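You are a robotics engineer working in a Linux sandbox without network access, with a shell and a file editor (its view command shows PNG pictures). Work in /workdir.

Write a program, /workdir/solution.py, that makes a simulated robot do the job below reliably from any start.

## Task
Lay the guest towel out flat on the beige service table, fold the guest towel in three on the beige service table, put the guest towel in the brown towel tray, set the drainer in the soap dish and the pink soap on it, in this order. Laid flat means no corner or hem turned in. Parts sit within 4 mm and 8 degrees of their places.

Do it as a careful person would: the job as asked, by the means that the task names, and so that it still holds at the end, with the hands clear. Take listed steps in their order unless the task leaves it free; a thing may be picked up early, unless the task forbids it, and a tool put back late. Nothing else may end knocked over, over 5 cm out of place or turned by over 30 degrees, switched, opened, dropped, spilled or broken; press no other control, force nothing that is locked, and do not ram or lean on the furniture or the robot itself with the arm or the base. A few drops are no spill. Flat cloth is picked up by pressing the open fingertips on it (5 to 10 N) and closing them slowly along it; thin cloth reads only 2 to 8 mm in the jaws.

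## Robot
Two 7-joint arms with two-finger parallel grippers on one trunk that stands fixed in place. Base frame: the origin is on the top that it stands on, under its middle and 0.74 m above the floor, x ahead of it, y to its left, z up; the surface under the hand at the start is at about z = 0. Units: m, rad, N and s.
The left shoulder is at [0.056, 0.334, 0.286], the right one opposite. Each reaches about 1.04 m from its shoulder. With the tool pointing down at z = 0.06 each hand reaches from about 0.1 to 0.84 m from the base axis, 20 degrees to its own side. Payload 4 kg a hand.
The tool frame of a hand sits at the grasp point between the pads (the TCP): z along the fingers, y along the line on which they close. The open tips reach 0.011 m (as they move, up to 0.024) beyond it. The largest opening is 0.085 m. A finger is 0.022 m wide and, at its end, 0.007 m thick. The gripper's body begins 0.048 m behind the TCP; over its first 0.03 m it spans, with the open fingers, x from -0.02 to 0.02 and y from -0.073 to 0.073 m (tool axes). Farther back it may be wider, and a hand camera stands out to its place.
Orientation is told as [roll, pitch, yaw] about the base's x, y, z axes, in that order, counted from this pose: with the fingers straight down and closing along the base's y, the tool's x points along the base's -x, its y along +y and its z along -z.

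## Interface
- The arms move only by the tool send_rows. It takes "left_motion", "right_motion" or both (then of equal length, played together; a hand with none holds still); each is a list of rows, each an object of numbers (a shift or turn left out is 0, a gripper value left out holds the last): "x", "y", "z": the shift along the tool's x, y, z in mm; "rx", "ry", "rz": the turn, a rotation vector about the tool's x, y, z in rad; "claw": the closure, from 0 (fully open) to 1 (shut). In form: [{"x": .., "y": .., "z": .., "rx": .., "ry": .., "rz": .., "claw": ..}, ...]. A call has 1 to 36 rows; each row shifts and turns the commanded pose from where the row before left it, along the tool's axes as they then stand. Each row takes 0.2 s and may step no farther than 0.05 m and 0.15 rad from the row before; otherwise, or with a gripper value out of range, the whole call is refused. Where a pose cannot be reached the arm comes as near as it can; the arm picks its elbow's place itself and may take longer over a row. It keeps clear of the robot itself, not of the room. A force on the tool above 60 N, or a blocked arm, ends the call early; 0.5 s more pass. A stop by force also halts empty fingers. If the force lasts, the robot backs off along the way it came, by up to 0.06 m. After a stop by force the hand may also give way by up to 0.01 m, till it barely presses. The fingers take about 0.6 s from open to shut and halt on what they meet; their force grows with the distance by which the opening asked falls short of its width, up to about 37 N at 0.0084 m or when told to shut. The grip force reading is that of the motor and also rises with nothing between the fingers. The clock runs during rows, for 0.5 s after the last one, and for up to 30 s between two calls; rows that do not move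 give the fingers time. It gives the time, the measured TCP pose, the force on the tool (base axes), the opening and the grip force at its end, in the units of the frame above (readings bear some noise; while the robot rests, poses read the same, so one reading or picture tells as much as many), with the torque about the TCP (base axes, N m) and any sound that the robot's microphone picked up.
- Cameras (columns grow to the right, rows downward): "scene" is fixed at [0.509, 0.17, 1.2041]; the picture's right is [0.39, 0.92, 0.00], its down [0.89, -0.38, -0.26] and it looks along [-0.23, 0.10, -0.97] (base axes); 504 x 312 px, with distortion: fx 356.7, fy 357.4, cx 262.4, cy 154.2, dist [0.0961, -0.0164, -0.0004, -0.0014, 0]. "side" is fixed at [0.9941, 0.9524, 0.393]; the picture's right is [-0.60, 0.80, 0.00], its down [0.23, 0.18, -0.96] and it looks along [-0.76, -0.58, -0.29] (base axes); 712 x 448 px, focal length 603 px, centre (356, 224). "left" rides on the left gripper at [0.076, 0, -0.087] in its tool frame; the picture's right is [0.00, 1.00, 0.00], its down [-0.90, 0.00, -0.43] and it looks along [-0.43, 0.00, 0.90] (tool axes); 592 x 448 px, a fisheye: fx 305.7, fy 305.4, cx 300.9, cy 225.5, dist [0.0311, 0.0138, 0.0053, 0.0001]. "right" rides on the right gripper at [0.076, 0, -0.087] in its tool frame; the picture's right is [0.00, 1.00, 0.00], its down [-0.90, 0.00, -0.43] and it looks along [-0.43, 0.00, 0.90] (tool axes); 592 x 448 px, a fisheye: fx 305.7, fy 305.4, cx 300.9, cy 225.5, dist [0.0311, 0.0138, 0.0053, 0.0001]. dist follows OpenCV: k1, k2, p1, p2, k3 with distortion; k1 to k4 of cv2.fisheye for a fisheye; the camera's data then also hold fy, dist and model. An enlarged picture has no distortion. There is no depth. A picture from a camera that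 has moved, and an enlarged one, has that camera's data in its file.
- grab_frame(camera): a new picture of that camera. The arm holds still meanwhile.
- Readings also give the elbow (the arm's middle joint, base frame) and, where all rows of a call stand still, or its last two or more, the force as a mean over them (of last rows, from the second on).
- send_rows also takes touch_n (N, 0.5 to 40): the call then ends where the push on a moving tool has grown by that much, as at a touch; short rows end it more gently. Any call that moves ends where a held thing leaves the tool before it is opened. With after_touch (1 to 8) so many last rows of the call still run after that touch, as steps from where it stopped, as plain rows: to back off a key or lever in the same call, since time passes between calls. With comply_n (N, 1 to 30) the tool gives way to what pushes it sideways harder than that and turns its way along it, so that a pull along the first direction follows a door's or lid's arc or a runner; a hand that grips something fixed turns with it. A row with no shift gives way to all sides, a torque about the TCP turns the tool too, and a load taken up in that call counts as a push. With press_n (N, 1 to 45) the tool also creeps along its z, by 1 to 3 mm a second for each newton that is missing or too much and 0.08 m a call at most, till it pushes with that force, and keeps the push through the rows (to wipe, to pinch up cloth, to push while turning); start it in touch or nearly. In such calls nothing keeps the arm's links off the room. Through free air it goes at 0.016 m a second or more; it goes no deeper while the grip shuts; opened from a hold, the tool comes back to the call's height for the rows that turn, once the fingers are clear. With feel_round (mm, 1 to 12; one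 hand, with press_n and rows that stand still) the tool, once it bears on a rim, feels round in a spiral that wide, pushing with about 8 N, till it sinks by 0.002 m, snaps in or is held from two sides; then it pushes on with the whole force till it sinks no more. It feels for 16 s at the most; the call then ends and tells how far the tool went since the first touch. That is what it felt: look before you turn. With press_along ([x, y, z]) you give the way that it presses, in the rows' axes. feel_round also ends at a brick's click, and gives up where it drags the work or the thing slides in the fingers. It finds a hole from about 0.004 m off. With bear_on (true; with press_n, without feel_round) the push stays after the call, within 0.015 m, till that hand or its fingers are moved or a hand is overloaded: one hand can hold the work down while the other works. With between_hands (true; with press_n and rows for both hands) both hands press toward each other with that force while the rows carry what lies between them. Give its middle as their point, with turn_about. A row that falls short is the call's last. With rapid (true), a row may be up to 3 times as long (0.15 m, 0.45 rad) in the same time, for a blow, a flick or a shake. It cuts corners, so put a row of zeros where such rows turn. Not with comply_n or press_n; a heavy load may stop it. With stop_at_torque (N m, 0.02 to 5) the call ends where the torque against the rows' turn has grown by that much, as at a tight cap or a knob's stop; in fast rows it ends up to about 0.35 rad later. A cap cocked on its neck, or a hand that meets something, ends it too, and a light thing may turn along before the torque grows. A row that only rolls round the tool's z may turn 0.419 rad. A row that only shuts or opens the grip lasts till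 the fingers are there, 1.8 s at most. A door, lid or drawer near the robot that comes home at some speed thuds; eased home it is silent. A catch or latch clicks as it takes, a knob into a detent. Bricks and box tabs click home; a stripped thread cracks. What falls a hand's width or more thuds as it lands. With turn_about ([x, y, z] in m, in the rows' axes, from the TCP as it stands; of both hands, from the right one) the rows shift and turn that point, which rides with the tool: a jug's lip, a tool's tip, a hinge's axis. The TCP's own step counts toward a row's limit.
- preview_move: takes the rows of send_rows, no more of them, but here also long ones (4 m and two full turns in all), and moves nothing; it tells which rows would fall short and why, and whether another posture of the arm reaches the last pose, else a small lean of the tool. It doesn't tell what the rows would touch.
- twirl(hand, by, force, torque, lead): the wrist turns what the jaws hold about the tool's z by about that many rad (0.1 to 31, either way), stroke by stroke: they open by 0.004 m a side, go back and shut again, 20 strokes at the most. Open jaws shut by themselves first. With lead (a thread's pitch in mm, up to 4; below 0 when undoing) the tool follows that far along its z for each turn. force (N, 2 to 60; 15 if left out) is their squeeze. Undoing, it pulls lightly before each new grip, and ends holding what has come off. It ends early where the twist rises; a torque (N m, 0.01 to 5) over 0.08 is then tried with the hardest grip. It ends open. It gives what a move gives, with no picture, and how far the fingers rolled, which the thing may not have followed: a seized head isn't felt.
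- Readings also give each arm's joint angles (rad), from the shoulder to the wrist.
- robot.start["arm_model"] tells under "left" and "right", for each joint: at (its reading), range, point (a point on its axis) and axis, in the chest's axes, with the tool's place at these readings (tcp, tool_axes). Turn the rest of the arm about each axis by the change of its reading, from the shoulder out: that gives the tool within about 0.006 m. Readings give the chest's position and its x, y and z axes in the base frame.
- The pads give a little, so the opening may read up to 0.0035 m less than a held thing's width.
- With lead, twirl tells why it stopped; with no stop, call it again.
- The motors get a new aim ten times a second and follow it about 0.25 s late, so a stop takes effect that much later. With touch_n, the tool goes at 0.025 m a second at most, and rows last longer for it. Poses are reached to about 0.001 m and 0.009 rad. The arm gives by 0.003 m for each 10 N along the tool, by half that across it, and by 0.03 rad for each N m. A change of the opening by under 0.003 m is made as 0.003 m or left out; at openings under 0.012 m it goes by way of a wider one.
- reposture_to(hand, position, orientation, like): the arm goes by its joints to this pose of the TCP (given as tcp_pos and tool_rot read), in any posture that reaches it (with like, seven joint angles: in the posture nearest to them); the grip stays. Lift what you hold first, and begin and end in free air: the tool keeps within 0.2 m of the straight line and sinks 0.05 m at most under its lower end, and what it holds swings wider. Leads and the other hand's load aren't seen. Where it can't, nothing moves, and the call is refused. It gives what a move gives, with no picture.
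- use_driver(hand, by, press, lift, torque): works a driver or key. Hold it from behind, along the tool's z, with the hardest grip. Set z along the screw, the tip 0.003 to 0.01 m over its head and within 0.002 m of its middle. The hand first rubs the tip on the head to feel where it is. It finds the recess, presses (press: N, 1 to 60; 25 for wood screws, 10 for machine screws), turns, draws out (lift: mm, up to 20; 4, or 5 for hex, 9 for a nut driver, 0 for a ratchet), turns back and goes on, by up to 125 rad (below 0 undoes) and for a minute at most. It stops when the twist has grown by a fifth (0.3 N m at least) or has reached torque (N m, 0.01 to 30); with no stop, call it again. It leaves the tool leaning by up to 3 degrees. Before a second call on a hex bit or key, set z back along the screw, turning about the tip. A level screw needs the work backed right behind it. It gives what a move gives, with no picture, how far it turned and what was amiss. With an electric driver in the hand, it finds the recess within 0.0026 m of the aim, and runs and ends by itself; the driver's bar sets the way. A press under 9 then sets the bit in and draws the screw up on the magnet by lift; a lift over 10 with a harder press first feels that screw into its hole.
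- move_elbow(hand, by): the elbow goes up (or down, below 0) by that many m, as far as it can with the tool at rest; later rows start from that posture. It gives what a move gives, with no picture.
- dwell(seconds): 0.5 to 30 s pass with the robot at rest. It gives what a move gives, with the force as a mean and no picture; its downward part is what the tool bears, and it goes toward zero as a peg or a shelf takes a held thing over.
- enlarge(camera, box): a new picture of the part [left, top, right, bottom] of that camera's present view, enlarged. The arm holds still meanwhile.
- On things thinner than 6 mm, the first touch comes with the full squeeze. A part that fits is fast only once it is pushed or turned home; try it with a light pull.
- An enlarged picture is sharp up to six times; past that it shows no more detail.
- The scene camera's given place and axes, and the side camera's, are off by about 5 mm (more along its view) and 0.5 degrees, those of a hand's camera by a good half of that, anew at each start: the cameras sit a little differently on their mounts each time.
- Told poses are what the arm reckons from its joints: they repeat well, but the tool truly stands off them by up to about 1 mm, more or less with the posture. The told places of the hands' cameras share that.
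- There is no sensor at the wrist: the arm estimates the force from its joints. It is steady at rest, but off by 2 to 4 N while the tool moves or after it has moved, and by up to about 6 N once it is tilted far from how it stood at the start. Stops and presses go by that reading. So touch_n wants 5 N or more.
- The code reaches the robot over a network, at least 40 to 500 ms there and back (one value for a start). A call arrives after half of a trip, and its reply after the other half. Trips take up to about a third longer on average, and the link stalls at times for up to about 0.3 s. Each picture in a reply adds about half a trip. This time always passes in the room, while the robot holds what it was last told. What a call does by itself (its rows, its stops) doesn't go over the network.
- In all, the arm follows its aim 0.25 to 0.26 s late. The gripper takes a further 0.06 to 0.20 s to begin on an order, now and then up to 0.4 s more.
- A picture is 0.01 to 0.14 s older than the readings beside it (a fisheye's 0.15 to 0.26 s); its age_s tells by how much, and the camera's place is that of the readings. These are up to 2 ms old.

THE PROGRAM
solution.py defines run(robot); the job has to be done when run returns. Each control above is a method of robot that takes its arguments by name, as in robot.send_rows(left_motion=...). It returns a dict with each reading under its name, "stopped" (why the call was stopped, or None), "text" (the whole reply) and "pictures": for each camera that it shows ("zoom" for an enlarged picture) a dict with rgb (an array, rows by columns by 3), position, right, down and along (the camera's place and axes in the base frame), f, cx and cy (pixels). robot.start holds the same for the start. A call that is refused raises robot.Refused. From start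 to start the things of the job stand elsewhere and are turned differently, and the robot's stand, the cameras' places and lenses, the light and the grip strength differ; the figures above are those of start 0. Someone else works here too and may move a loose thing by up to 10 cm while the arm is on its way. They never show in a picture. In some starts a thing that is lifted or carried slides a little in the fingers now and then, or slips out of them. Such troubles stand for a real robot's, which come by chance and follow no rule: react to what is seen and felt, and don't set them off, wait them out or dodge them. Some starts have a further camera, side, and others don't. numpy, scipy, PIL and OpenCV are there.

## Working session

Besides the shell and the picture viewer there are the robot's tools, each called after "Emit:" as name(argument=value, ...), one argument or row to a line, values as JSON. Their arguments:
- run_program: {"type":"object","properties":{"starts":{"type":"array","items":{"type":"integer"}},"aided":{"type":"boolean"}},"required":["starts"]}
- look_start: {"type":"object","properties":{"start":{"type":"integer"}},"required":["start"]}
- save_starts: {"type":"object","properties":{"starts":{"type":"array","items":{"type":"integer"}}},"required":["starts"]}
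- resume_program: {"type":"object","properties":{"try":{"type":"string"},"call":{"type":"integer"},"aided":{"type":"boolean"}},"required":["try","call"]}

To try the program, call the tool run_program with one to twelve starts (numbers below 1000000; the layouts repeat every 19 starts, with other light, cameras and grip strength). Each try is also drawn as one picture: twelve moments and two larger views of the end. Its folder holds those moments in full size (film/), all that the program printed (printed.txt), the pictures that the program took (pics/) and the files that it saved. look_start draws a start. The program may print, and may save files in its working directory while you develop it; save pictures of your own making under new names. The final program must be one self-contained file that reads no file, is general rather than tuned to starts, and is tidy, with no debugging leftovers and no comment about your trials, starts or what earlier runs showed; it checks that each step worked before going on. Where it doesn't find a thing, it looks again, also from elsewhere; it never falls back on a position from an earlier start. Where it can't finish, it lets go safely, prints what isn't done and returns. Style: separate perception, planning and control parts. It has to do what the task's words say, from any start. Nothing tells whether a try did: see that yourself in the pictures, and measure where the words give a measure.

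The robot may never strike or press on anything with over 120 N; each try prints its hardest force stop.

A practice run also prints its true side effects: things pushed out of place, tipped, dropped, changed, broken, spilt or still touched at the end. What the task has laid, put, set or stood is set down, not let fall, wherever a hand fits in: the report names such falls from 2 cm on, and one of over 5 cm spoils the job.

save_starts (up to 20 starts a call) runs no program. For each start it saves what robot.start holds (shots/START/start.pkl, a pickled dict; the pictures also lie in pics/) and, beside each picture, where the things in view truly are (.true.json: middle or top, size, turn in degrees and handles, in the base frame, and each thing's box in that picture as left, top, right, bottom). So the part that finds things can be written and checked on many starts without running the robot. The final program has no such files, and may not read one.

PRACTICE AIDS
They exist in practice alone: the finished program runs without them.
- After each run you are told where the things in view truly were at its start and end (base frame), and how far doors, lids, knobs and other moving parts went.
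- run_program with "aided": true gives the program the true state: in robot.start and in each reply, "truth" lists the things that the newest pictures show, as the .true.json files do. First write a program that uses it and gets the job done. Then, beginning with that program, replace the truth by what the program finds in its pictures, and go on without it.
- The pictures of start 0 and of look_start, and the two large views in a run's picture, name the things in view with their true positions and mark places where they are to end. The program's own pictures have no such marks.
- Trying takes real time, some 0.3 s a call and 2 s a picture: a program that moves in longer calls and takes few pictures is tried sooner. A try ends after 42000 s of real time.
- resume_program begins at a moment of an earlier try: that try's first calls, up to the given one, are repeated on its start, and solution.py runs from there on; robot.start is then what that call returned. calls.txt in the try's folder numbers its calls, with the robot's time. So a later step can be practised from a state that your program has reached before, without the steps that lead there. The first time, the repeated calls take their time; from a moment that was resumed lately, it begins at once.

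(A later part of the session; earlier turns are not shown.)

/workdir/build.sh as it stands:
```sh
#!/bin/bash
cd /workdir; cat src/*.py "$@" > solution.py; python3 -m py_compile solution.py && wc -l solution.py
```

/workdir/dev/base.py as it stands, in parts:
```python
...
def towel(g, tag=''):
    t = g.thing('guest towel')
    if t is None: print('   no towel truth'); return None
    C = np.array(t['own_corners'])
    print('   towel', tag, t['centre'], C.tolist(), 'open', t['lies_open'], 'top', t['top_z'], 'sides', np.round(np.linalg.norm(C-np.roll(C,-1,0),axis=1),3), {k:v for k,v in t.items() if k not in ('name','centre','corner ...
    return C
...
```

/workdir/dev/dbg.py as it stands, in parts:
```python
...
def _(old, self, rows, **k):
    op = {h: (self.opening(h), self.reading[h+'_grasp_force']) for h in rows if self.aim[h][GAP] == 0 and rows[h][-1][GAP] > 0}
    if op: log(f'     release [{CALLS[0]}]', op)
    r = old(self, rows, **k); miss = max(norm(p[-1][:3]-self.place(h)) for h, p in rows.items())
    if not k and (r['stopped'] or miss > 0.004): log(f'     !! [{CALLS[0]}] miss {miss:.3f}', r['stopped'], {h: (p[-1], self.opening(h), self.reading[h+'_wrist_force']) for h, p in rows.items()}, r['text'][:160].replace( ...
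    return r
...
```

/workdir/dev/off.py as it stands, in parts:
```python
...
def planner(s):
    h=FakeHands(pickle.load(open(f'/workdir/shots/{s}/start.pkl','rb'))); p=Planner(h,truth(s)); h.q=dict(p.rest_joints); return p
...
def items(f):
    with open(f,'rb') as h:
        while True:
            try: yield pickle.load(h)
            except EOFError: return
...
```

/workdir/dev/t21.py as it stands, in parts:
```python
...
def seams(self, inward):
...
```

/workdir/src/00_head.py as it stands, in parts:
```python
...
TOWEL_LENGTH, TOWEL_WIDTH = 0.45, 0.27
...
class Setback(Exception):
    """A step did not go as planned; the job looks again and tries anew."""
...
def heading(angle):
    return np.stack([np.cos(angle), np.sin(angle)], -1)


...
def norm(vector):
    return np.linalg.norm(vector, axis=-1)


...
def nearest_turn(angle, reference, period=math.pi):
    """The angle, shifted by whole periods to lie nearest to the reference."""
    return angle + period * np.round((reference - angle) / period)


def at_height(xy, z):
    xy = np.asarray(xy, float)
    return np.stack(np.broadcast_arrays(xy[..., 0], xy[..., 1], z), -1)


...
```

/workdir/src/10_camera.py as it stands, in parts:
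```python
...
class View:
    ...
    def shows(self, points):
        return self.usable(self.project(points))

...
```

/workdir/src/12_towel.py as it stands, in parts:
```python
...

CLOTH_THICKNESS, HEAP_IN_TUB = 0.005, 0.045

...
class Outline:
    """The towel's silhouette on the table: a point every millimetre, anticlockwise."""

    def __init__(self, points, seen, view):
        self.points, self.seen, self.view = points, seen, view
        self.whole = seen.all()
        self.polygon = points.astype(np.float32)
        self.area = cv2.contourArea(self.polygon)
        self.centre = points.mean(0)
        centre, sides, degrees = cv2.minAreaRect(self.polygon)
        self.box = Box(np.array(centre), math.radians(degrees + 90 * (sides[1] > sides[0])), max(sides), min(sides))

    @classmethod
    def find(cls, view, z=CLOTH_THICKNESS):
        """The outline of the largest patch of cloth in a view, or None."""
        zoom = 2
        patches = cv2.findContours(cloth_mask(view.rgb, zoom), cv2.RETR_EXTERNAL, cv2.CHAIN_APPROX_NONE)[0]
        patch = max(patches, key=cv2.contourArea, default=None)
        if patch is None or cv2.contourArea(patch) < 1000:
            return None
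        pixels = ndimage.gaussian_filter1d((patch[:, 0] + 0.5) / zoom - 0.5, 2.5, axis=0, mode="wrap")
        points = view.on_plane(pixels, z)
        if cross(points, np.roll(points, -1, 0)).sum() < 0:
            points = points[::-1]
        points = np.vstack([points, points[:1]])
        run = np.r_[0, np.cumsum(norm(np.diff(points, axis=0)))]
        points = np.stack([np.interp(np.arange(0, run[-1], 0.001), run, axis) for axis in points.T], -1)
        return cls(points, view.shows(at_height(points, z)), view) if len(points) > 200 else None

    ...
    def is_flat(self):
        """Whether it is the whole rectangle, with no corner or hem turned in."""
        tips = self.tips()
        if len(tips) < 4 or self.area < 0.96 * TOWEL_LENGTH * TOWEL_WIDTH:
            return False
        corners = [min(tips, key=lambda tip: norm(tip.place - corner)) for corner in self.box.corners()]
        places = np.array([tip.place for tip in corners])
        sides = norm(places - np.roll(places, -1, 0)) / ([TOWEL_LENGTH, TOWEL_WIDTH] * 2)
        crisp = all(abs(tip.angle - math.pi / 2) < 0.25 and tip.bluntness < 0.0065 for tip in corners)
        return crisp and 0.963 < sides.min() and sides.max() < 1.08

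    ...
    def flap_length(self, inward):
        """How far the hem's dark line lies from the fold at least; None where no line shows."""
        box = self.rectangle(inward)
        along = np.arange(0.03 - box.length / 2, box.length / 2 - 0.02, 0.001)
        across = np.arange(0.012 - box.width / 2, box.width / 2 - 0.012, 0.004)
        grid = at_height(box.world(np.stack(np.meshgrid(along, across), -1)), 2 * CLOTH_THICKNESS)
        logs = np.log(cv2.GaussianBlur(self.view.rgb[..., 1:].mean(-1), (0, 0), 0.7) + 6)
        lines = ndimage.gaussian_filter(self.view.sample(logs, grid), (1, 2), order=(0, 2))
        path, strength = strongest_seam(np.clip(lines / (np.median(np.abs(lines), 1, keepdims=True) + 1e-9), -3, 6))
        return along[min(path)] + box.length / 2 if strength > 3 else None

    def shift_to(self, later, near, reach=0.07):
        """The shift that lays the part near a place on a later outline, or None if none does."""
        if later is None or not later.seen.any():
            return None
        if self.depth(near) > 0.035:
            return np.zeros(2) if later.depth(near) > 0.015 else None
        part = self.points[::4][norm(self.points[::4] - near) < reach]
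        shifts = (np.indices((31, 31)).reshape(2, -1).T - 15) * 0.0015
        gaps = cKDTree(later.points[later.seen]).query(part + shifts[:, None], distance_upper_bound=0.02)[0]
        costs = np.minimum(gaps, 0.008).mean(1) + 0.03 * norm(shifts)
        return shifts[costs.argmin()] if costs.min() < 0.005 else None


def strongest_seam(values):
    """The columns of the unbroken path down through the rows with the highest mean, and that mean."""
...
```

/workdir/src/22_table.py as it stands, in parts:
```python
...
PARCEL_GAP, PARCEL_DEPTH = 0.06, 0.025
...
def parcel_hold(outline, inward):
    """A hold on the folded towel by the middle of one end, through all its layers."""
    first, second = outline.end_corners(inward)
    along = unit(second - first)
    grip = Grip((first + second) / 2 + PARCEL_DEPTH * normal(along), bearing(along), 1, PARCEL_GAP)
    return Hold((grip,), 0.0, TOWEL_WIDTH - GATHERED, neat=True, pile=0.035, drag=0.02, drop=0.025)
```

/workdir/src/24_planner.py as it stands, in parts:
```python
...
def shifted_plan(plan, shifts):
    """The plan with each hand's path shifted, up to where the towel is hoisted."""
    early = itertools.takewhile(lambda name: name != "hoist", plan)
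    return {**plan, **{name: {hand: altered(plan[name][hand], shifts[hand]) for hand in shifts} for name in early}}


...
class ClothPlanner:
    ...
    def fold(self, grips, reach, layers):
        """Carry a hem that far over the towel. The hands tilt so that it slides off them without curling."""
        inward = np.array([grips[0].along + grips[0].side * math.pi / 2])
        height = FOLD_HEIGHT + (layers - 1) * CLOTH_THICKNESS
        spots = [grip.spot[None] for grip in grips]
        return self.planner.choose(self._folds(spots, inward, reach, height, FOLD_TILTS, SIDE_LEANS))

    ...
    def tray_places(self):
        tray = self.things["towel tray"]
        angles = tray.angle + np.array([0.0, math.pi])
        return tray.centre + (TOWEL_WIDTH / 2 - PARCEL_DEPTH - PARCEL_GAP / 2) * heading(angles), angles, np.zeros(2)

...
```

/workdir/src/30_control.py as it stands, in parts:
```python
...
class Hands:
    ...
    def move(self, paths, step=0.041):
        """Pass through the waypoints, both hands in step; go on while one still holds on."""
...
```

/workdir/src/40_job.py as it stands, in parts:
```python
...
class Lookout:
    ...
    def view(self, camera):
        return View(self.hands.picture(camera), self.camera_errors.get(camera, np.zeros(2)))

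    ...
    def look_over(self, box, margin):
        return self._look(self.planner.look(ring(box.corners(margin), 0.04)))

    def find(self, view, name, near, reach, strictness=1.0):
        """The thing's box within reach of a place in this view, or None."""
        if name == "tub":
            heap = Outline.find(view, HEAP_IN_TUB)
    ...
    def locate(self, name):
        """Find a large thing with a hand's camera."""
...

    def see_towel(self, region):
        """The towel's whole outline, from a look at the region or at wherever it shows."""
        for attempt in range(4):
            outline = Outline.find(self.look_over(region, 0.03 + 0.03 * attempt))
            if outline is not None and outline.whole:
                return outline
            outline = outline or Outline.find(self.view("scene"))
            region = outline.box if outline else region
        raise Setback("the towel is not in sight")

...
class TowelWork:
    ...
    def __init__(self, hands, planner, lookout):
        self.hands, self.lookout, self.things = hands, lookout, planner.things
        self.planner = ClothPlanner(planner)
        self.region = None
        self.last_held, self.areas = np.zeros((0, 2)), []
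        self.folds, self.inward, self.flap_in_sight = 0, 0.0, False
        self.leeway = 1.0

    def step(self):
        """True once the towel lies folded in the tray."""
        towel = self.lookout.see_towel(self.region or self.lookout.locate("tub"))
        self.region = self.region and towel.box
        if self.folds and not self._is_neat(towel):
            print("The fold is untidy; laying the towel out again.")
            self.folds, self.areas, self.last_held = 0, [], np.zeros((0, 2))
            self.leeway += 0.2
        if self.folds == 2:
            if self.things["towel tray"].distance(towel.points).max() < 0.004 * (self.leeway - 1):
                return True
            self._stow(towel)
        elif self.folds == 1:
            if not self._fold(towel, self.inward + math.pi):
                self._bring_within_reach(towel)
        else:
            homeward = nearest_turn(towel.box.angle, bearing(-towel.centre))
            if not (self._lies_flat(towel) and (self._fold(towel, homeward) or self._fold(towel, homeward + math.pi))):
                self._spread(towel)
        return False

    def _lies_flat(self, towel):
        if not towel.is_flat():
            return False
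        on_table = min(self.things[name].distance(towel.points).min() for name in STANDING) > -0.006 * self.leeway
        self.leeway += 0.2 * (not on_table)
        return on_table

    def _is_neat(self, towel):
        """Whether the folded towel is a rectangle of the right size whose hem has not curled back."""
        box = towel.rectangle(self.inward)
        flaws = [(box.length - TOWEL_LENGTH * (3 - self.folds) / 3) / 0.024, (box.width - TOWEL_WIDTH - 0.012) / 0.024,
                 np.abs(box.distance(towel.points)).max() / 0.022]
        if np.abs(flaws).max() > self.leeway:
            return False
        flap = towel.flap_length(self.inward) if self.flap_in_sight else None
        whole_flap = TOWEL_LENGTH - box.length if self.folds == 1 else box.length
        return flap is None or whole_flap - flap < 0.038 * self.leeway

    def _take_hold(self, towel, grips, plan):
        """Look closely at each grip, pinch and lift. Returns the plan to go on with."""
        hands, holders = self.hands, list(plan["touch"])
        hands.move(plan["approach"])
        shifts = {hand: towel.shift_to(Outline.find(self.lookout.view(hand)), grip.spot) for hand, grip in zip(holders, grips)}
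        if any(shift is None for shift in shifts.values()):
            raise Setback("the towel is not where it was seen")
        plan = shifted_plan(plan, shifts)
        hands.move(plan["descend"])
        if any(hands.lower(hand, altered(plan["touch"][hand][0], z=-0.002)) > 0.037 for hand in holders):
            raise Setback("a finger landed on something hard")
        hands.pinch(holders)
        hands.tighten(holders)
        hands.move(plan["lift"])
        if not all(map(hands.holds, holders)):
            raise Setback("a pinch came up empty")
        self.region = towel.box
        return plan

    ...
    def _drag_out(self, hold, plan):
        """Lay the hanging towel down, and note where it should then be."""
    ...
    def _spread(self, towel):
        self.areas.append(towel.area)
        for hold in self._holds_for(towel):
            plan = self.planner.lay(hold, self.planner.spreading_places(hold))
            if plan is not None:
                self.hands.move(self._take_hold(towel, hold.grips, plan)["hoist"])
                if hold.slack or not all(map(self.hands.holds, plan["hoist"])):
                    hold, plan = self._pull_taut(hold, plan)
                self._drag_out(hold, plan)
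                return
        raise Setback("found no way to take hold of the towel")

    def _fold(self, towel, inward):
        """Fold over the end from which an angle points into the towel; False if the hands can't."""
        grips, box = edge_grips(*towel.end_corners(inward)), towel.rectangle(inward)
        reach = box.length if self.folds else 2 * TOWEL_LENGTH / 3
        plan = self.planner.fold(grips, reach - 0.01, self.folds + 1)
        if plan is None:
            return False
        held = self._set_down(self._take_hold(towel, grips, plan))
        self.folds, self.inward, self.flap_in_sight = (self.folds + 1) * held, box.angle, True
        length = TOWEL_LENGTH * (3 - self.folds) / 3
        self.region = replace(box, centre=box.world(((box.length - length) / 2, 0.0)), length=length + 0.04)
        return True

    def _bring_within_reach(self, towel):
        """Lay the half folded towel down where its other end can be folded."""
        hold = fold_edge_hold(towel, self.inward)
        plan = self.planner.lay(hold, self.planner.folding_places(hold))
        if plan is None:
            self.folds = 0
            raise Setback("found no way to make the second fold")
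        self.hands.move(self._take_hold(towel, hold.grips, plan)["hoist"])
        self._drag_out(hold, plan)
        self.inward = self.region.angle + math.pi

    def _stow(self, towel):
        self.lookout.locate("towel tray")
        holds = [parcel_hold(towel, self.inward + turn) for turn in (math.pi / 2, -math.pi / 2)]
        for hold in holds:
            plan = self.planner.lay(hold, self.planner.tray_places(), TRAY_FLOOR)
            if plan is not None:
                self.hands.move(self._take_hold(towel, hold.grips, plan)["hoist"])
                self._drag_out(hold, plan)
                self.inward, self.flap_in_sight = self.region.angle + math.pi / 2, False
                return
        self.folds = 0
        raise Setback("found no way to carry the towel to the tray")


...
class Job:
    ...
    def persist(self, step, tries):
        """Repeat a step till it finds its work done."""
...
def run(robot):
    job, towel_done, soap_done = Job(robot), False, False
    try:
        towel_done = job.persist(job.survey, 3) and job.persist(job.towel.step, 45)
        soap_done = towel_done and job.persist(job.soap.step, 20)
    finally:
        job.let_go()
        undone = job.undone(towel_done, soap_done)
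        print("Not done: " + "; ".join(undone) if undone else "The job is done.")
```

```bash
cd /workdir && cp -r src src_v18 && python3 - <<'EOF'
import re
def sub(path, old, new):
    s = open(path).read()
    assert s.count(old) == 1, (path, old, s.count(old))
    open(path, 'w').write(s.replace(old, new))

T = 'src/12_towel.py'
sub(T, 'CLOTH_THICKNESS, HEAP_IN_TUB = 0.005, 0.045', 'CLOTH_THICKNESS, HEAP_IN_TUB, PARCEL_IN_TRAY = 0.005, 0.045, 0.019')
sub(T, '''    """The towel's silhouette on the table: a point every millimetre, anticlockwise."""

    def __init__(self, points, seen, view):
        self.points, self.seen, self.view = points, seen, view
        self.whole = seen.all()
''', '''    """The towel's silhouette on a level plane: a point every millimetre, anticlockwise."""

    def __init__(self, points, z, view):
        self.points, self.z, self.view = points, z, view
        self.seen = view.shows(at_height(points, z))
''')
sub(T, 'def find(cls, view, z=CLOTH_THICKNESS):', 'def find(cls, view, z):')
sub(T, 'return cls(points, view.shows(at_height(points, z)), view) if len(points) > 200 else None', 'return cls(points, z, view) if len(points) > 200 else None')
sub(T, 'self.area < 0.96 * TOWEL', 'self.area < 0.955 * TOWEL')
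sub(T, 'math.pi / 2) < 0.25 and tip.bluntness', 'math.pi / 2) < 0.28 and tip.bluntness')
sub(T, 'crisp and 0.963 < sides.min()', 'crisp and 0.95 < sides.min()')
sub(T, '''        """How far the hem's dark line lies from the fold at least; None where no line shows."""''',
       '''        """How far the nearest dark line of a hem lies from the fold; None where no line shows."""''')
sub(T, '''        path, strength = strongest_seam(np.clip(lines / (np.median(np.abs(lines), 1, keepdims=True) + 1e-9), -3, 6))
        return along[min(path)] + box.length / 2 if strength > 3 else None
''', '''        lines = np.clip(lines / (np.median(np.abs(lines), 1, keepdims=True) + 1e-9), -3, 6)
        length, searched = None, len(along)
        while searched > 10:
            path, strength = strongest_seam(lines[:, :searched])
            if strength < 3:
                break
            length, searched = along[min(path)] + box.length / 2, min(path) - 10
        return length
''')
sub(T, '''    def shift_to(self, later, near, reach=0.07):
        """The shift that lays the part near a place on a later outline, or None if none does."""
        if later is None''', '''    def shift_to(self, view, near, reach=0.07):
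        """The shift that lays the part near a place on what a later view shows, or None if none does."""
        later = Outline.find(view, self.z)
        if later is None''')

sub('src/22_table.py', 'pile=0.035, drag=0.02, drop=0.025)', 'pile=0.035, drag=0.01, drop=0.025)')
sub('src/24_planner.py', '(TOWEL_WIDTH / 2 - PARCEL_DEPTH - PARCEL_GAP / 2) * heading(angles)', '(TOWEL_WIDTH / 2 - PARCEL_DEPTH - 0.01) * heading(angles)')

J = 'src/40_job.py'
sub(J, '''    def see_towel(self, region):''', '''    def see_towel(self, region, z):''')
sub(J, '''            outline = Outline.find(self.look_over(region, 0.03 + 0.03 * attempt))
            if outline is not None and outline.whole:
                return outline
            outline = outline or Outline.find(self.view("scene"))
''', '''            outline = Outline.find(self.look_over(region, 0.03 + 0.03 * attempt), z)
            if outline is not None and outline.seen.all():
                return outline
            outline = outline or Outline.find(self.view("scene"), z)
''')
sub(J, '''        self.folds, self.inward, self.flap_in_sight = 0, 0.0, False
        self.leeway = 1.0
''', '''        self.folds, self.inward, self.stowings = 0, 0.0, 0
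        self.leeway, self.doubted = 1.0, np.full(2, np.inf)
''')
sub(J, '''        towel = self.lookout.see_towel(self.region or self.lookout.locate("tub"))
''', '''        towel = self.lookout.see_towel(self.region or self.lookout.locate("tub"),
                                       PARCEL_IN_TRAY if self.stowings else CLOTH_THICKNESS)
''')
sub(J, '''            self.folds, self.areas, self.last_held = 0, [], np.zeros((0, 2))
            self.leeway += 0.2
''', '''            self._start_over()
''')
sub(J, '''< 0.004 * (self.leeway - 1):''', '''< 0.005 * (self.stowings - 1):''')
sub(J, '''    def _lies_flat(self, towel):''', '''    def _start_over(self):
        self.folds, self.stowings, self.areas, self.last_held = 0, 0, [], np.zeros((0, 2))
        self.leeway += 0.2

    def _lies_flat(self, towel):''')
sub(J, '''        flap = towel.flap_length(self.inward) if self.flap_in_sight else None
''', '''        flap = None if self.stowings else towel.flap_length(self.inward)
''')
sub(J, '''        shifts = {hand: towel.shift_to(Outline.find(self.lookout.view(hand)), grip.spot) for hand, grip in zip(holders, grips)}
        if any(shift is None for shift in shifts.values()):
            raise Setback("the towel is not where it was seen")
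        plan = shifted_plan(plan, shifts)
''', '''        shifts = {hand: towel.shift_to(self.lookout.view(hand), grip.spot) for hand, grip in zip(holders, grips)}
        if all(shift is not None for shift in shifts.values()):
            plan = shifted_plan(plan, shifts)
        elif norm(towel.centre - self.doubted) > 0.01:
            self.doubted = towel.centre
            raise Setback("the towel is not where it was seen")
''')
sub(J, '''        reach = box.length if self.folds else 2 * TOWEL_LENGTH / 3
        plan = self.planner.fold(grips, reach - 0.01, self.folds + 1)
''', '''        reach = box.length + 0.002 if self.folds else 2 * TOWEL_LENGTH / 3 - 0.022
        plan = self.planner.fold(grips, reach, self.folds + 1)
''')
sub(J, '''        self.folds, self.inward, self.flap_in_sight = (self.folds + 1) * held, box.angle, True
''', '''        self.folds, self.inward = (self.folds + 1) * held, box.angle
''')
sub(J, '''            self.folds = 0
            raise Setback("found no way to make the second fold")''', '''            self._start_over()
            raise Setback("found no way to make the second fold")''')
sub(J, '''                self.inward, self.flap_in_sight = self.region.angle + math.pi / 2, False
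                return
        self.folds = 0
''', '''                self.inward, self.stowings = self.region.angle + math.pi / 2, self.stowings + 1
                return
        self._start_over()
''')
sub(J, 'job.persist(job.towel.step, 45)', 'job.persist(job.towel.step, 60)')
sub('dev/dbg.py', "r['text'][:160].replace", "r['text'][:700].replace")
EOF
./build.sh dev/dbg.py; cat dev/t21.py; cat dev/t19.py; cat dev/off.py; cat dev/t10.py
```

```text
1905 solution.py
exec(open('/workdir/dev/off.py').read())
import re
def seams(self, inward):
    box = self.rectangle(inward)
    along = np.arange(0.03 - box.length / 2, box.length / 2 - 0.02, 0.001)
    across = np.arange(0.012 - box.width / 2, box.width / 2 - 0.012, 0.004)
    grid = at_height(box.world(np.stack(np.meshgrid(along, across), -1)), 2 * CLOTH_THICKNESS)
    logs = np.log(cv2.GaussianBlur(self.view.rgb[..., 1:].mean(-1), (0, 0), 0.7) + 6)
    lines = ndimage.gaussian_filter(self.view.sample(logs, grid), (1, 2), order=(0, 2))
    V=np.clip(lines / (np.median(np.abs(lines), 1, keepdims=True) + 1e-9), -3, 6)
    path, strength = strongest_seam(V); out=[(round(along[min(path)]+box.length/2,3),round(strength,1))]
    if min(path)>25: path, strength = strongest_seam(V[:,:min(path)-10]); out.append((round(along[min(path)]+box.length/2,3),round(strength,1)))
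    return np.array(out).tolist()
for run in eval(sys.argv[1]):
 for d in sorted(glob.glob(f'/workdir/runs/{run:03d}_*')):
    calls=[l.split() for l in open(d+'/calls.txt') if l[0].isdigit()]; grabs=[int(c[0]) for c in calls if c[3]=='grab_frame']
    F=[f for f in sorted(glob.glob(d+'/pics/*.png')) if not f.split('/')[-1].startswith('000')]
    prev=0; L=open(d+'/log.txt').read()
    for it in items(d+'/data.pkl'):
        if it[0]!='see': continue
        if it[6]==prev+1:
            v=load(F[grabs.index(it[1])]); o=Outline.find(v); b=o.rectangle(it[7])
            seg=L[:L.index('\n[%d] '%it[1])]; take=seg[seg.rindex('take corner'):]; A=[np.array([float(x) for x in a.split(',')]) for a in re.findall(r'array\(\[(.*?)\]\)',take.split('\n')[0])]
            way=heading(it[7]); lifted=re.findall(r'lifted (.*)',take)[0]
            print(run,d.split('start')[-1],it[1],'f',it[6],'L %.3f'%b.length,seams(o,it[7]),'tilt',np.array([-A[k][4:6]@way for k in (1,3)]).round(2),'side',np.array([A[k][4:6]@normal(way) for k in (1,3)]).round(2),lifted)
        prev=it[6]
exec(open('/workdir/dev/off.py').read())
import re
run=int(sys.argv[1])
for d in sorted(glob.glob(f'/workdir/runs/{run:03d}_*')):
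    L=open(d+'/log.txt').read(); its=list(items(d+'/data.pkl')); sees=[i for i in its if i[0]=='see']; fs=[i for i in its if i[0]=='find']
    stows=[int(x) for x in re.findall(r'> _stow \[(\d+)\]',L)]
    for c in stows:
        a=[s for s in sees if s[1]==c][0]; b=[s for s in sees if s[1]>c][0]
        T=boxes_from(([f for f in fs if f[1]>b[1]]+fs[-1:])[0][5].values())['towel tray']; T0=boxes_from([f for f in fs if f[1]>c][0][5].values())['towel tray']
        if not len(b[4]): continue
        way=heading(T.angle); way=way*np.sign(way@(b[4][0]-T.centre)); C=np.array(b[3]['own_corners'])[:,:2]-T.centre; P=b[5]-T.centre
        o=Outline(b[5],np.ones(len(b[5]),bool),None); r=o.rectangle(bearing(way))
        print(d[-2:],c,'from tray' if T0.distance(a[5].mean(0))<0 else 'from table','hand %.3f'%(way@(b[4][0]-T.centre)),'ends %.3f %.3f'%((P@way).min(),(P@way).max()),'true corners',np.sort(C@way),'side %.3f'%((r.centre-T.centre)@normal(way)),'turn %.0f'%math.degrees(r.angle-bearing(way)),'tray moved',(T.centre-T0.centre)@np.array([way,normal(way)]).T, 'top',b[3]['top_z'])
import glob,json,sys,time,pickle
src=''.join(open(f).read() for f in sorted(glob.glob('/workdir/src/*.py'))); exec(compile(src,'sol','exec'))
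np.set_printoptions(precision=3,suppress=True,linewidth=170)
def load(f):
    p=json.load(open(f[:-4]+'.json')); p['rgb']=cv2.imread(f)[:,:,::-1]; return View(p)
def boxes_from(T):
    out={}
    for t in T:
        n=t['name']
        if n=='laundry tub': out['tub']=Box(np.array(t['centre'][:2]),math.radians(t['yaw']-90),0.26,0.135,0.065)
        if n=='towel tray': out['towel tray']=Box(np.array(t['top'][:2]),math.radians(t['yaw']-90),0.35,0.23,0.022)
        if n=='soap tray': out['soap tray']=Box(np.array(t['centre'][:2]),math.radians(t['yaw']),0.26,0.14,0.012)
        for a,b in (('soap dish','dish'),('soap drainer','drainer'),('guest soap','soap')):
            if n==a: out[b]=Box(np.array(t['centre'][:2]),math.radians(t['yaw']),*SIZES[b][:2],t.get('foot_top_z',[0,0.004+SIZES[b][2]])[1])
    return out
def truth(s):
    B=boxes_from([t for f in glob.glob(f'/workdir/shots/{s}/pics/*.true.json') for t in json.load(open(f))['things']])
    if 'dish' not in B:
        d,q=B['drainer'],B['soap']; B['dish']=Box(d.centre+0.094*unit(d.centre-q.centre),d.angle,0.11,0.07,0.02)
    return B
class FakeHands:
    def __init__(s,start):
        s.robot=type('R',(),{'start':start}); s.aim={h:rest_pose(h) for h in HANDS}; s.q={}
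    def joints(s,h): return s.q[h]
def planner(s):
    h=FakeHands(pickle.load(open(f'/workdir/shots/{s}/start.pkl','rb'))); p=Planner(h,truth(s)); h.q=dict(p.rest_joints); return p
def outline_of(corners):
    P=ring(corners,0.001)
    if cross(P,np.roll(P,-1,0)).sum()<0: P=P[::-1]
    return Outline(P,np.ones(len(P),bool),None)
def items(f):
    with open(f,'rb') as h:
        while True:
            try: yield pickle.load(h)
            except EOFError: return
def looks(run,starts=None):
    """(start, call, truth, held, view) for each towel look"""
    for d in sorted(glob.glob(f'/workdir/runs/{run:03d}_*')):
        s=int(d.split('start')[-1])
        if starts and s not in starts: continue
        calls=[l.split() for l in open(d+'/calls.txt') if l[0].isdigit()]
        grabs=[int(c[0]) for c in calls if c[3]=='grab_frame']
        F=[f for f in sorted(glob.glob(d+'/pics/*.png')) if not f.split('/')[-1].startswith('000') and 'zoom' not in f]
        for it in items(d+'/data.pkl'):
            if it[0]=='see': yield s,it[1],it[3],it[4],F[grabs.index(it[1])]
def finds(run,starts=None):
    """(start, call, name, shape, reach, true boxes, file) for each find_box"""
    for d in sorted(glob.glob(f'/workdir/runs/{run:03d}_*')):
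        s=int(d.split('start')[-1])
        if starts and s not in starts: continue
        calls=[l.split() for l in open(d+'/calls.txt') if l[0].isdigit()]
        grabs=[int(c[0]) for c in calls if c[3]=='grab_frame']
        F=[f for f in sorted(glob.glob(d+'/pics/*.png')) if not f.split('/')[-1].startswith('000') and 'zoom' not in f]
        for it in items(d+'/data.pkl'):
            if it[0]=='find':
                n=it[2]; yield s,it[1],n,Box(it[3][0],it[3][1],*SIZES[n][:2],it[3][2]),it[4],boxes_from(it[5].values()),F[grabs.index(it[1])]
exec(open('/workdir/dev/off.py').read())
def tilt(pl,way): return None if pl is None else round(max(abs(p[-1][LEAN]@way) for p in pl['carry'].values()).item(),2)
for s in (list(map(int,sys.argv[1:])) or range(19)):
    P=planner(s); p=ClothPlanner(P); t=time.time(); c,a,k=p.flat_places()
    shape=Box(np.zeros(2),0,0.45,0.27).corners(); room=p.table().least_room(shape,c,a); i=(0.5*k+crowding(room,0.03)).argmin()
    line=f'{s:2d} flat {c[i].round(2)} {a[i]:.2f} k {k[i]:.2f} room {room[i]:.3f} {time.time()-t:.1f}s |'
    box=Box(c[i],a[i],0.45,0.27); o=outline_of(box.corners()); away=nearest_turn(box.angle,bearing(-box.centre))
    T=[tilt(p.fold(edge_grips(*o.end_corners(x)),0.29,1),heading(x)) for x in (away,away+math.pi)]; line+=f' tilts {T}'
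    inw=away if T[0] is not None else away+math.pi
    half=Box(c[i]+0.06*heading(inw),inw,0.295,0.28); o=outline_of(half.corners())
    line+=f' 2nd {tilt(p.fold(edge_grips(*o.end_corners(inw+math.pi)),0.285,2),heading(inw))}'
    if None in T or s in (1,):
        h=fold_edge_hold(o,inw); t=time.time(); pl=p.folding_places(h); q=p.lay(h,pl); line+=f' reloc {pl[2][:3].round(1)} {q and np.mean([v[-1,:2] for v in q["carry"].values()],0).round(2)} {time.time()-t:.1f}s'
    done=Box(half.centre-0.07*heading(inw),inw,0.155,0.28); o=outline_of(done.corners())
    line+=' stow '+str([(lambda q: q and list(q['touch'])[0][0])(p.lay(parcel_hold(o,inw+x),p.tray_places(),0.004)) for x in (math.pi/2,-math.pi/2)])
    o=outline_of(box.corners()); line+=' lay '+''.join('.' if p.lay(h,p.spreading_places(h)) is None else 'y' for h in pair_holds(o,np.zeros((0,2)))[:4])
    print(line,flush=True); continue
    B=P.things; hand='left'
    for y in (math.pi/2,-math.pi/2,0): line+=' '+('ok' if P.close_look(hand,B['dish'],easy_yaw(hand,B['dish'].centre)+y) else 'NOLOOK')
    for n,base in (('drainer','dish'),('soap','drainer')):
        g=standing_at(B,n,B[base].centre,B[base].angle); q=P.transfer(hand,n,g)
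        line+=f' {n} '+('NONE' if q is None else str(np.r_[B[n].local(q['touch'][hand][0]),q['touch'][hand][0][[2,6]],norm(q['touch'][hand][0][LEAN]),q['carry'][hand][0][Z]].round(3).tolist())); B[n]=g
    print(line,flush=True)
```

```bash
cd /workdir && python3 - <<'EOF'
s=open('dev/off.py').read()
s=s.replace("return Outline(P,np.ones(len(P),bool),None)","return Outline(P,0.005,type('V',(),{'shows':staticmethod(lambda p: np.ones(len(p),bool))}))")
open('dev/off.py','w').write(s)
s=open('dev/t21.py').read()
s=s.replace("o=Outline.find(v);","o=Outline.find(v,0.005);").replace("seams(o,it[7]),","seams(o,it[7]),o.flap_length(it[7]),")
open('dev/t21.py','w').write(s)
s=open('dev/t19.py').read()
s=s.replace("o=Outline(b[5],np.ones(len(b[5]),bool),None)","o=Outline(b[5],0.005,type('V',(),{'shows':staticmethod(lambda p: None)}))")
open('dev/t19.py','w').write(s)
s=open('dev/t10.py').read()
s=s.replace("0.29,1)","0.278,1)").replace("0.285,2)","0.308,2)").replace("inw,0.295,0.28)","inw,0.306,0.28)")
open('dev/t10.py','w').write(s)
EOF
python3 dev/t21.py [18] | cut -c1-170; timeout 500 python3 dev/t10.py
```

```text
18 38 292 f 1 L 0.309 [[0.134, 5.800000190734863], [0.03, 0.20000000298023224]] 0.1340000000000001 tilt [0.34 0.34] side [-0.31 -0.41] [(0.0039, 32.3), (0.0044, 31.8)]
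18 38 307 f 2 L 0.158 [[0.053, 2.4000000953674316]] None tilt [0.49 0.49] side [0.31 0.31] [(0.0039, 31.2), (0.0044, 31.1)]
18 39 137 f 1 L 0.301 [[0.14, 5.800000190734863], [0.03, 1.2000000476837158]] 0.1400000000000001 tilt [0.48 0.5 ] side [-0.52 -0.02] [(0.0049, 14.5), (0.0053, 15.8)]
18 39 154 f 2 L 0.161 [[0.131, 4.900000095367432], [0.066, 1.0]] 0.1310000000000001 tilt [0.5 0.5] side [-0.01 -0.01] [(0.0046, 22.2), (0.0049, 13.8)]
18 40 76 f 1 L 0.299 [[0.142, 5.800000190734863], [0.03, 0.8999999761581421]] 0.1420000000000001 tilt [0.35 0.35] side [0.11 0.01] [(0.0041, 43.1), (0.0041, 42.6)]
18 40 91 f 2 L 0.156 [[0.134, 2.799999952316284], [0.066, 0.6000000238418579]] None tilt [0.5 0.5] side [0.02 0.02] [(0.0043, 43.2), (0.0041, 43.1)]
18 40 294 f 1 L 0.308 [[0.133, 5.599999904632568], [0.03, 0.6000000238418579]] 0.1330000000000001 tilt [0.37 0.37] side [0.27 0.27] [(0.0041, 42.8), (0.0041, 43.0)]
18 40 309 f 2 L 0.157 [[0.041, 2.0999999046325684]] None tilt [0.5 0.5] side [-0.01 -0.01] [(0.0041, 42.6), (0.0041, 42.9)]
18 41 128 f 1 L 0.296 [[0.139, 5.900000095367432], [0.03, 1.5]] 0.1390000000000001 tilt [0.51 0.5 ] side [-0.39  0.01] [(0.0044, 26.0), (0.0044, 26.3)]
18 41 143 f 2 L 0.169 [[0.125, 5.199999809265137], [0.031, 1.7999999523162842]] 0.12500000000000008 tilt [0.5 0.5] side [-0. -0.] [(0.0044, 25.4), (0.0036, 20.6)]
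18 41 244 f 1 L 0.313 [[0.132, 5.800000190734863], [0.105, 0.20000000298023224]] 0.1320000000000001 tilt [0.51 0.51] side [0.28 0.28] [(0.0044, 26.4), (0.0044, 25.6)]
18 41 259 f 2 L 0.163 [[0.139, 3.4000000953674316], [0.03, 2.0]] 0.1390000000000001 tilt [0.49 0.49] side [-0.31 -0.31] [(0.0044, 25.5), (0.0044, 26.1)]
18 42 282 f 1 L 0.295 [[0.133, 5.900000095367432], [0.03, 1.7999999523162842]] 0.1330000000000001 tilt [0.19 0.19] side [0.5 0.3] [(0.0047, 16.9), (0.004, 26.2)]
18 42 372 f 1 L 0.293 [[0.137, 5.900000095367432], [0.03, 2.200000047683716]] 0.1370000000000001 tilt [0.5 0.5] side [0.21 0.01] [(0.0044, 26.2), (0.0044, 25.9)]
18 42 389 f 2 L 0.157 [[0.132, 5.900000095367432], [0.03, 1.100000023841858]] 0.1320000000000001 tilt [0.5 0.5] side [0.01 0.01] [(0.0044, 26.1), (0.0044, 25.9)]
18 43 80 f 1 L 0.293 [[0.136, 5.599999904632568], [0.03, 0.699999988079071]] 0.1360000000000001 tilt [0.5  0.49] side [0.01 0.61] [(0.0043, 45.0), (0.004, 44.2)]
18 43 95 f 2 L 0.169 [[0.127, 5.0], [0.03, 1.7999999523162842]] 0.12700000000000009 tilt [0.5 0.5] side [-0. -0.] [(0.004, 44.9), (0.004, 44.7)]
18 43 206 f 1 L 0.299 [[0.141, 5.800000190734863], [0.03, 1.2999999523162842]] 0.1410000000000001 tilt [0.5 0.5] side [-0.01  0.09] [(0.004, 44.2), (0.0043, 44.9)]
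18 43 219 f 2 L 0.158 [[0.134, 4.5], [0.045, 1.7000000476837158]] 0.1340000000000001 tilt [0.5 0.5] side [-0.01 -0.01] [(0.004, 44.3), (0.0043, 44.6)]
18 43 399 f 1 L 0.304 [[0.134, 5.800000190734863], [0.03, 1.399999976158142]] 0.1340000000000001 tilt [0.5 0.5] side [-0.01 -0.01] [(0.0043, 45.0), (0.0043, 45.1)]
18 43 414 f 2 L 0.150 [[0.03, 1.600000023841858]] None tilt [0.5 0.5] side [-0.01 -0.01] [(0.004, 44.8), (0.0059, 11.7)]
18 44 112 f 1 L 0.298 [[0.138, 5.900000095367432], [0.03, 2.4000000953674316]] 0.1380000000000001 tilt [0.49 0.5 ] side [0.22 0.02] [(0.0047, 22.9), (0.0047, 22.5)]
18 44 129 f 2 L 0.159 [[0.133, 5.400000095367432], [0.054, 1.2999999523162842]] 0.1330000000000001 tilt [0.5 0.5] side [0.01 0.01] [(0.0047, 22.9), (0.0043, 23.3)]
18 45 116 f 1 L 0.302 [[0.14, 5.800000190734863], [0.03, 0.5]] 0.1400000000000001 tilt [0.35 0.35] side [0.02 0.02] [(0.0048, 24.6), (0.0043, 25.0)]
18 45 131 f 2 L 0.168 [[0.121, 5.800000190734863], [0.03, 1.600000023841858]] 0.12100000000000008 tilt [0.5 0.5] side [-0. -0.] [(0.0043, 24.4), (0.0029, 24.9)]
18 45 224 f 1 L 0.300 [[0.144, 5.900000095367432], [0.03, 1.600000023841858]] 0.1440000000000001 tilt [0.35 0.35] side [0.11 0.01] [(0.0043, 24.5), (0.0043, 24.6)]
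18 45 257 f 2 L 0.153 [[0.119, 4.900000095367432], [0.085, 4.699999809265137]] 0.08500000000000005 tilt [0.35 0.35] side [0. 0.] [(0.0079, 15.8), (0.0072, 10.9)]
18 46 222 f 1 L 0.297 [[0.132, 5.400000095367432], [0.03, 0.8999999761581421]] 0.1320000000000001 tilt [0.2 0.2] side [0.01 0.01] [(0.0045, 30.1), (0.0045, 30.1)]
18 46 255 f 2 L 0.154 [[0.03, 2.299999952316284]] None tilt [0.5 0.5] side [-0.3 -0.3] [(0.0038, 29.6), (0.0045, 18.8)]
18 47 116 f 1 L 0.312 [[0.137, 4.800000190734863], [0.119, 0.6000000238418579]] 0.1370000000000001 tilt [0.35 0.35] side [0. 0.] [(0.0045, 38.7), (0.0029, 38.4)]
18 47 131 f 2 L 0.159 [[0.043, 2.0999999046325684]] None tilt [0.5 0.5] side [0. 0.] [(0.0038, 39.0), (0.0045, 38.8)]
18 47 302 f 1 L 0.308 [[0.136, 5.599999904632568], [0.03, 1.2000000476837158]] 0.1360000000000001 tilt [0.35 0.35] side [-0.01 -0.01] [(0.0038, 38.4), (0.0038, 39.1)]
18 47 317 f 2 L 0.157 [[0.127, 2.200000047683716], [0.03, 2.0]] None tilt [0.5 0.5] side [-0.01 -0.01] [(0.0038, 39.4), (0.0038, 38.7)]
18 48 132 f 1 L 0.297 [[0.139, 5.800000190734863], [0.03, 1.5]] 0.1390000000000001 tilt [0.37 0.37] side [0.28 0.28] [(0.0043, 26.6), (0.0043, 26.6)]
18 48 147 f 2 L 0.161 [[0.137, 5.199999809265137], [0.043, 0.6000000238418579]] 0.1370000000000001 tilt [0.5 0.5] side [-0.3 -0.3] [(0.0043, 26.8), (0.0043, 26.9)]
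18 49 124 f 1 L 0.295 [[0.133, 5.699999809265137], [0.03, 1.0]] 0.1330000000000001 tilt [0.35 0.35] side [ 0.09 -0.01] [(0.0044, 29.5), (0.0044, 18.3)]
18 49 159 f 2 L 0.163 [[0.132, 5.699999809265137], [0.065, 1.100000023841858]] 0.1320000000000001 tilt [0.5 0.5] side [-0.01 -0.01] [(0.0044, 29.6), (0.0044, 29.7)]
 0 flat [0.24 0.2 ] 0.79 k 2.41 room 0.019 10.5s | tilts [0.5, 0.5] 2nd 0.5 stow ['l', 'r'] lay y.y.
 1 flat [ 0.31 -0.12] 0.65 k 0.64 room 0.036 9.8s | tilts [0.5, 0.5] 2nd 0.5 reloc [0.4 0.4 0.4] [ 0.58 -0.09] 13.1s stow ['r', 'r'] lay yyyy
 2 flat [ 0.3  -0.12] 0.52 k 0.74 room 0.025 8.8s | tilts [0.35, 0.5] 2nd 0.5 stow ['r', 'r'] lay .yyy
 3 flat [ 0.34 -0.17] 0.39 k 0.63 room 0.028 9.2s | tilts [0.35, 0.5] 2nd 0.5 stow ['r', 'r'] lay yyyy
 4 flat [ 0.3  -0.11] 0.52 k 0.97 room 0.033 8.7s | tilts [0.35, 0.5] 2nd 0.5 stow ['r', 'r'] lay .yyy
 5 flat [0.36 0.07] 2.36 k 0.39 room 0.030 10.0s | tilts [0.35, 0.5] 2nd 0.5 stow ['l', 'r'] lay yyyy
 6 flat [ 0.33 -0.15] 0.52 k 0.70 room 0.042 8.8s | tilts [0.35, 0.5] 2nd 0.5 stow ['r', 'r'] lay .yyy
 7 flat [ 0.39 -0.07] 2.88 k 0.55 room 0.021 9.4s | tilts [0.35, 0.5] 2nd 0.5 stow ['r', 'r'] lay yy.y
 8 flat [ 0.28 -0.15] 0.52 k 0.95 room 0.009 9.4s | tilts [0.35, 0.5] 2nd 0.35 stow ['r', 'r'] lay yyyy
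 9 flat [0.35 0.08] 2.23 k 0.38 room 0.031 10.3s | tilts [0.5, 0.5] 2nd 0.5 stow ['l', 'l'] lay yyyy
10 flat [ 0.43 -0.12] 0.00 k 1.12 room 0.023 8.6s | tilts [0.35, 0.5] 2nd 0.5 stow ['r', 'r'] lay y.yy
11 flat [ 0.3  -0.13] 0.52 k 0.58 room 0.024 8.9s | tilts [0.35, 0.5] 2nd 0.5 stow ['r', 'r'] lay .yyy
12 flat [ 0.39 -0.08] 2.88 k 0.65 room 0.031 8.8s | tilts [0.35, 0.5] 2nd 0.5 stow ['r', 'r'] lay yy..
13 flat [ 0.3  -0.13] 0.52 k 0.63 room 0.028 8.0s | tilts [0.5, 0.5] 2nd 0.5 stow ['r', 'r'] lay .yyy
14 flat [ 0.4  -0.09] 2.75 k 0.46 room 0.032 9.2s | tilts [0.35, 0.5] 2nd 0.35 stow ['r', 'r'] lay yyyy
15 flat [ 0.32 -0.14] 0.52 k 0.61 room 0.035 8.7s | tilts [0.35, 0.5] 2nd 0.5 stow ['r', 'r'] lay yyyy
16 flat [ 0.4  -0.19] 0.52 k 0.49 room 0.033 9.1s | tilts [0.35, 0.5] 2nd 0.5 stow ['r', 'r'] lay yy.y
17 flat [ 0.32 -0.13] 0.52 k 0.65 room 0.044 7.9s | tilts [0.35, 0.5] 2nd 0.5 stow ['r', 'r'] lay yyyy
18 flat [ 0.35 -0.09] 2.75 k 0.52 room 0.027 8.6s | tilts [0.35, 0.5] 2nd 0.5 stow ['r', 'r'] lay yy..
```

```bash
cd /workdir && python3 - <<'EOF'
def sub(path, old, new):
    s = open(path).read()
    assert s.count(old) == 1, (path, old, s.count(old))
    open(path, 'w').write(s.replace(old, new))
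J = 'src/40_job.py'
sub(J, '''        self.region = self.region and towel.box
''', '''        self.region = self.region and towel.box
        if self.folds == 2:
            self.inward = nearest_turn(towel.box.angle + math.pi / 2, self.inward)
''')
sub(J, '''                self.hands.move(self._take_hold(towel, hold.grips, plan)["hoist"])
                self._drag_out(hold, plan)
                self.inward, self.stowings = self.region.angle + math.pi / 2, self.stowings + 1
                return
''', '''                plan = self._take_hold(towel, hold.grips, plan)
                self.stowings += 1
                self.hands.move(plan["hoist"])
                self._drag_out(hold, plan)
                return
''')
EOF
./build.sh dev/dbg.py; python3 - <<'EOF'
exec(open('/workdir/dev/off.py').read())
its=[i for i in items(glob.glob('/workdir/runs/018_*start44')[0]+'/data.pkl') if i[0]=='see']
for i in its[-4:]: print(i[1], i[6], i[3])
EOF
ls runs/018_*start44
```

```text
1908 solution.py
112 1 {'name': 'guest towel', 'centre': [0.357, -0.065, 0.005], 'corners': [[0.219, 0.102, 0.013], [0.15, -0.164, 0.003], [0.447, -0.221, 0.003], [0.511, 0.041, 0.005]], 'top_z': 0.02, 'own_corners': [[0.15, -0.164, 0.003], [0.219, 0.102, 0.013], [0.373, 0.067, 0.014], [0.316, -0.193, 0.01]], 'lies_open': 0.69}
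129 2 {'name': 'guest towel', 'centre': [0.385, -0.072, 0.009], 'corners': [[0.343, 0.078, 0.003], [0.276, -0.184, 0.007], [0.423, -0.218, 0.003], [0.492, 0.048, 0.006]], 'top_z': 0.024, 'own_corners': [[0.409, -0.224, 0.024], [0.473, 0.037, 0.023], [0.355, 0.072, 0.013], [0.296, -0.186, 0.009]], 'lies_open': 0.38}
143 2 {'name': 'guest towel', 'centre': [0.476, -0.432, 0.014], 'corners': [[0.559, -0.305, 0.023], [0.325, -0.421, 0.007], [0.374, -0.551, 0.016], [0.637, -0.429, 0.009]], 'top_z': 0.033, 'own_corners': [[0.374, -0.551, 0.016], [0.613, -0.43, 0.027], [0.574, -0.32, 0.016], [0.333, -0.438, 0.013]], 'lies_open': 0.37}
157 2 {'name': 'guest towel', 'centre': [0.48, -0.436, 0.015], 'corners': [[0.579, -0.319, 0.018], [0.33, -0.415, 0.007], [0.368, -0.544, 0.01], [0.633, -0.453, 0.04]], 'top_z': 0.04, 'own_corners': [[0.368, -0.544, 0.01], [0.615, -0.453, 0.032], [0.581, -0.337, 0.028], [0.334, -0.435, 0.012]], 'lies_open': 0.37}
calls.txt
data.pkl
film
film.png
log.txt
pics
printed.txt
solution.py
top_00.jpg
top_01.jpg
top_02.jpg
top_03.jpg
top_04.jpg
top_05.jpg
top_06.jpg
top_07.jpg
top_08.jpg
top_09.jpg
```

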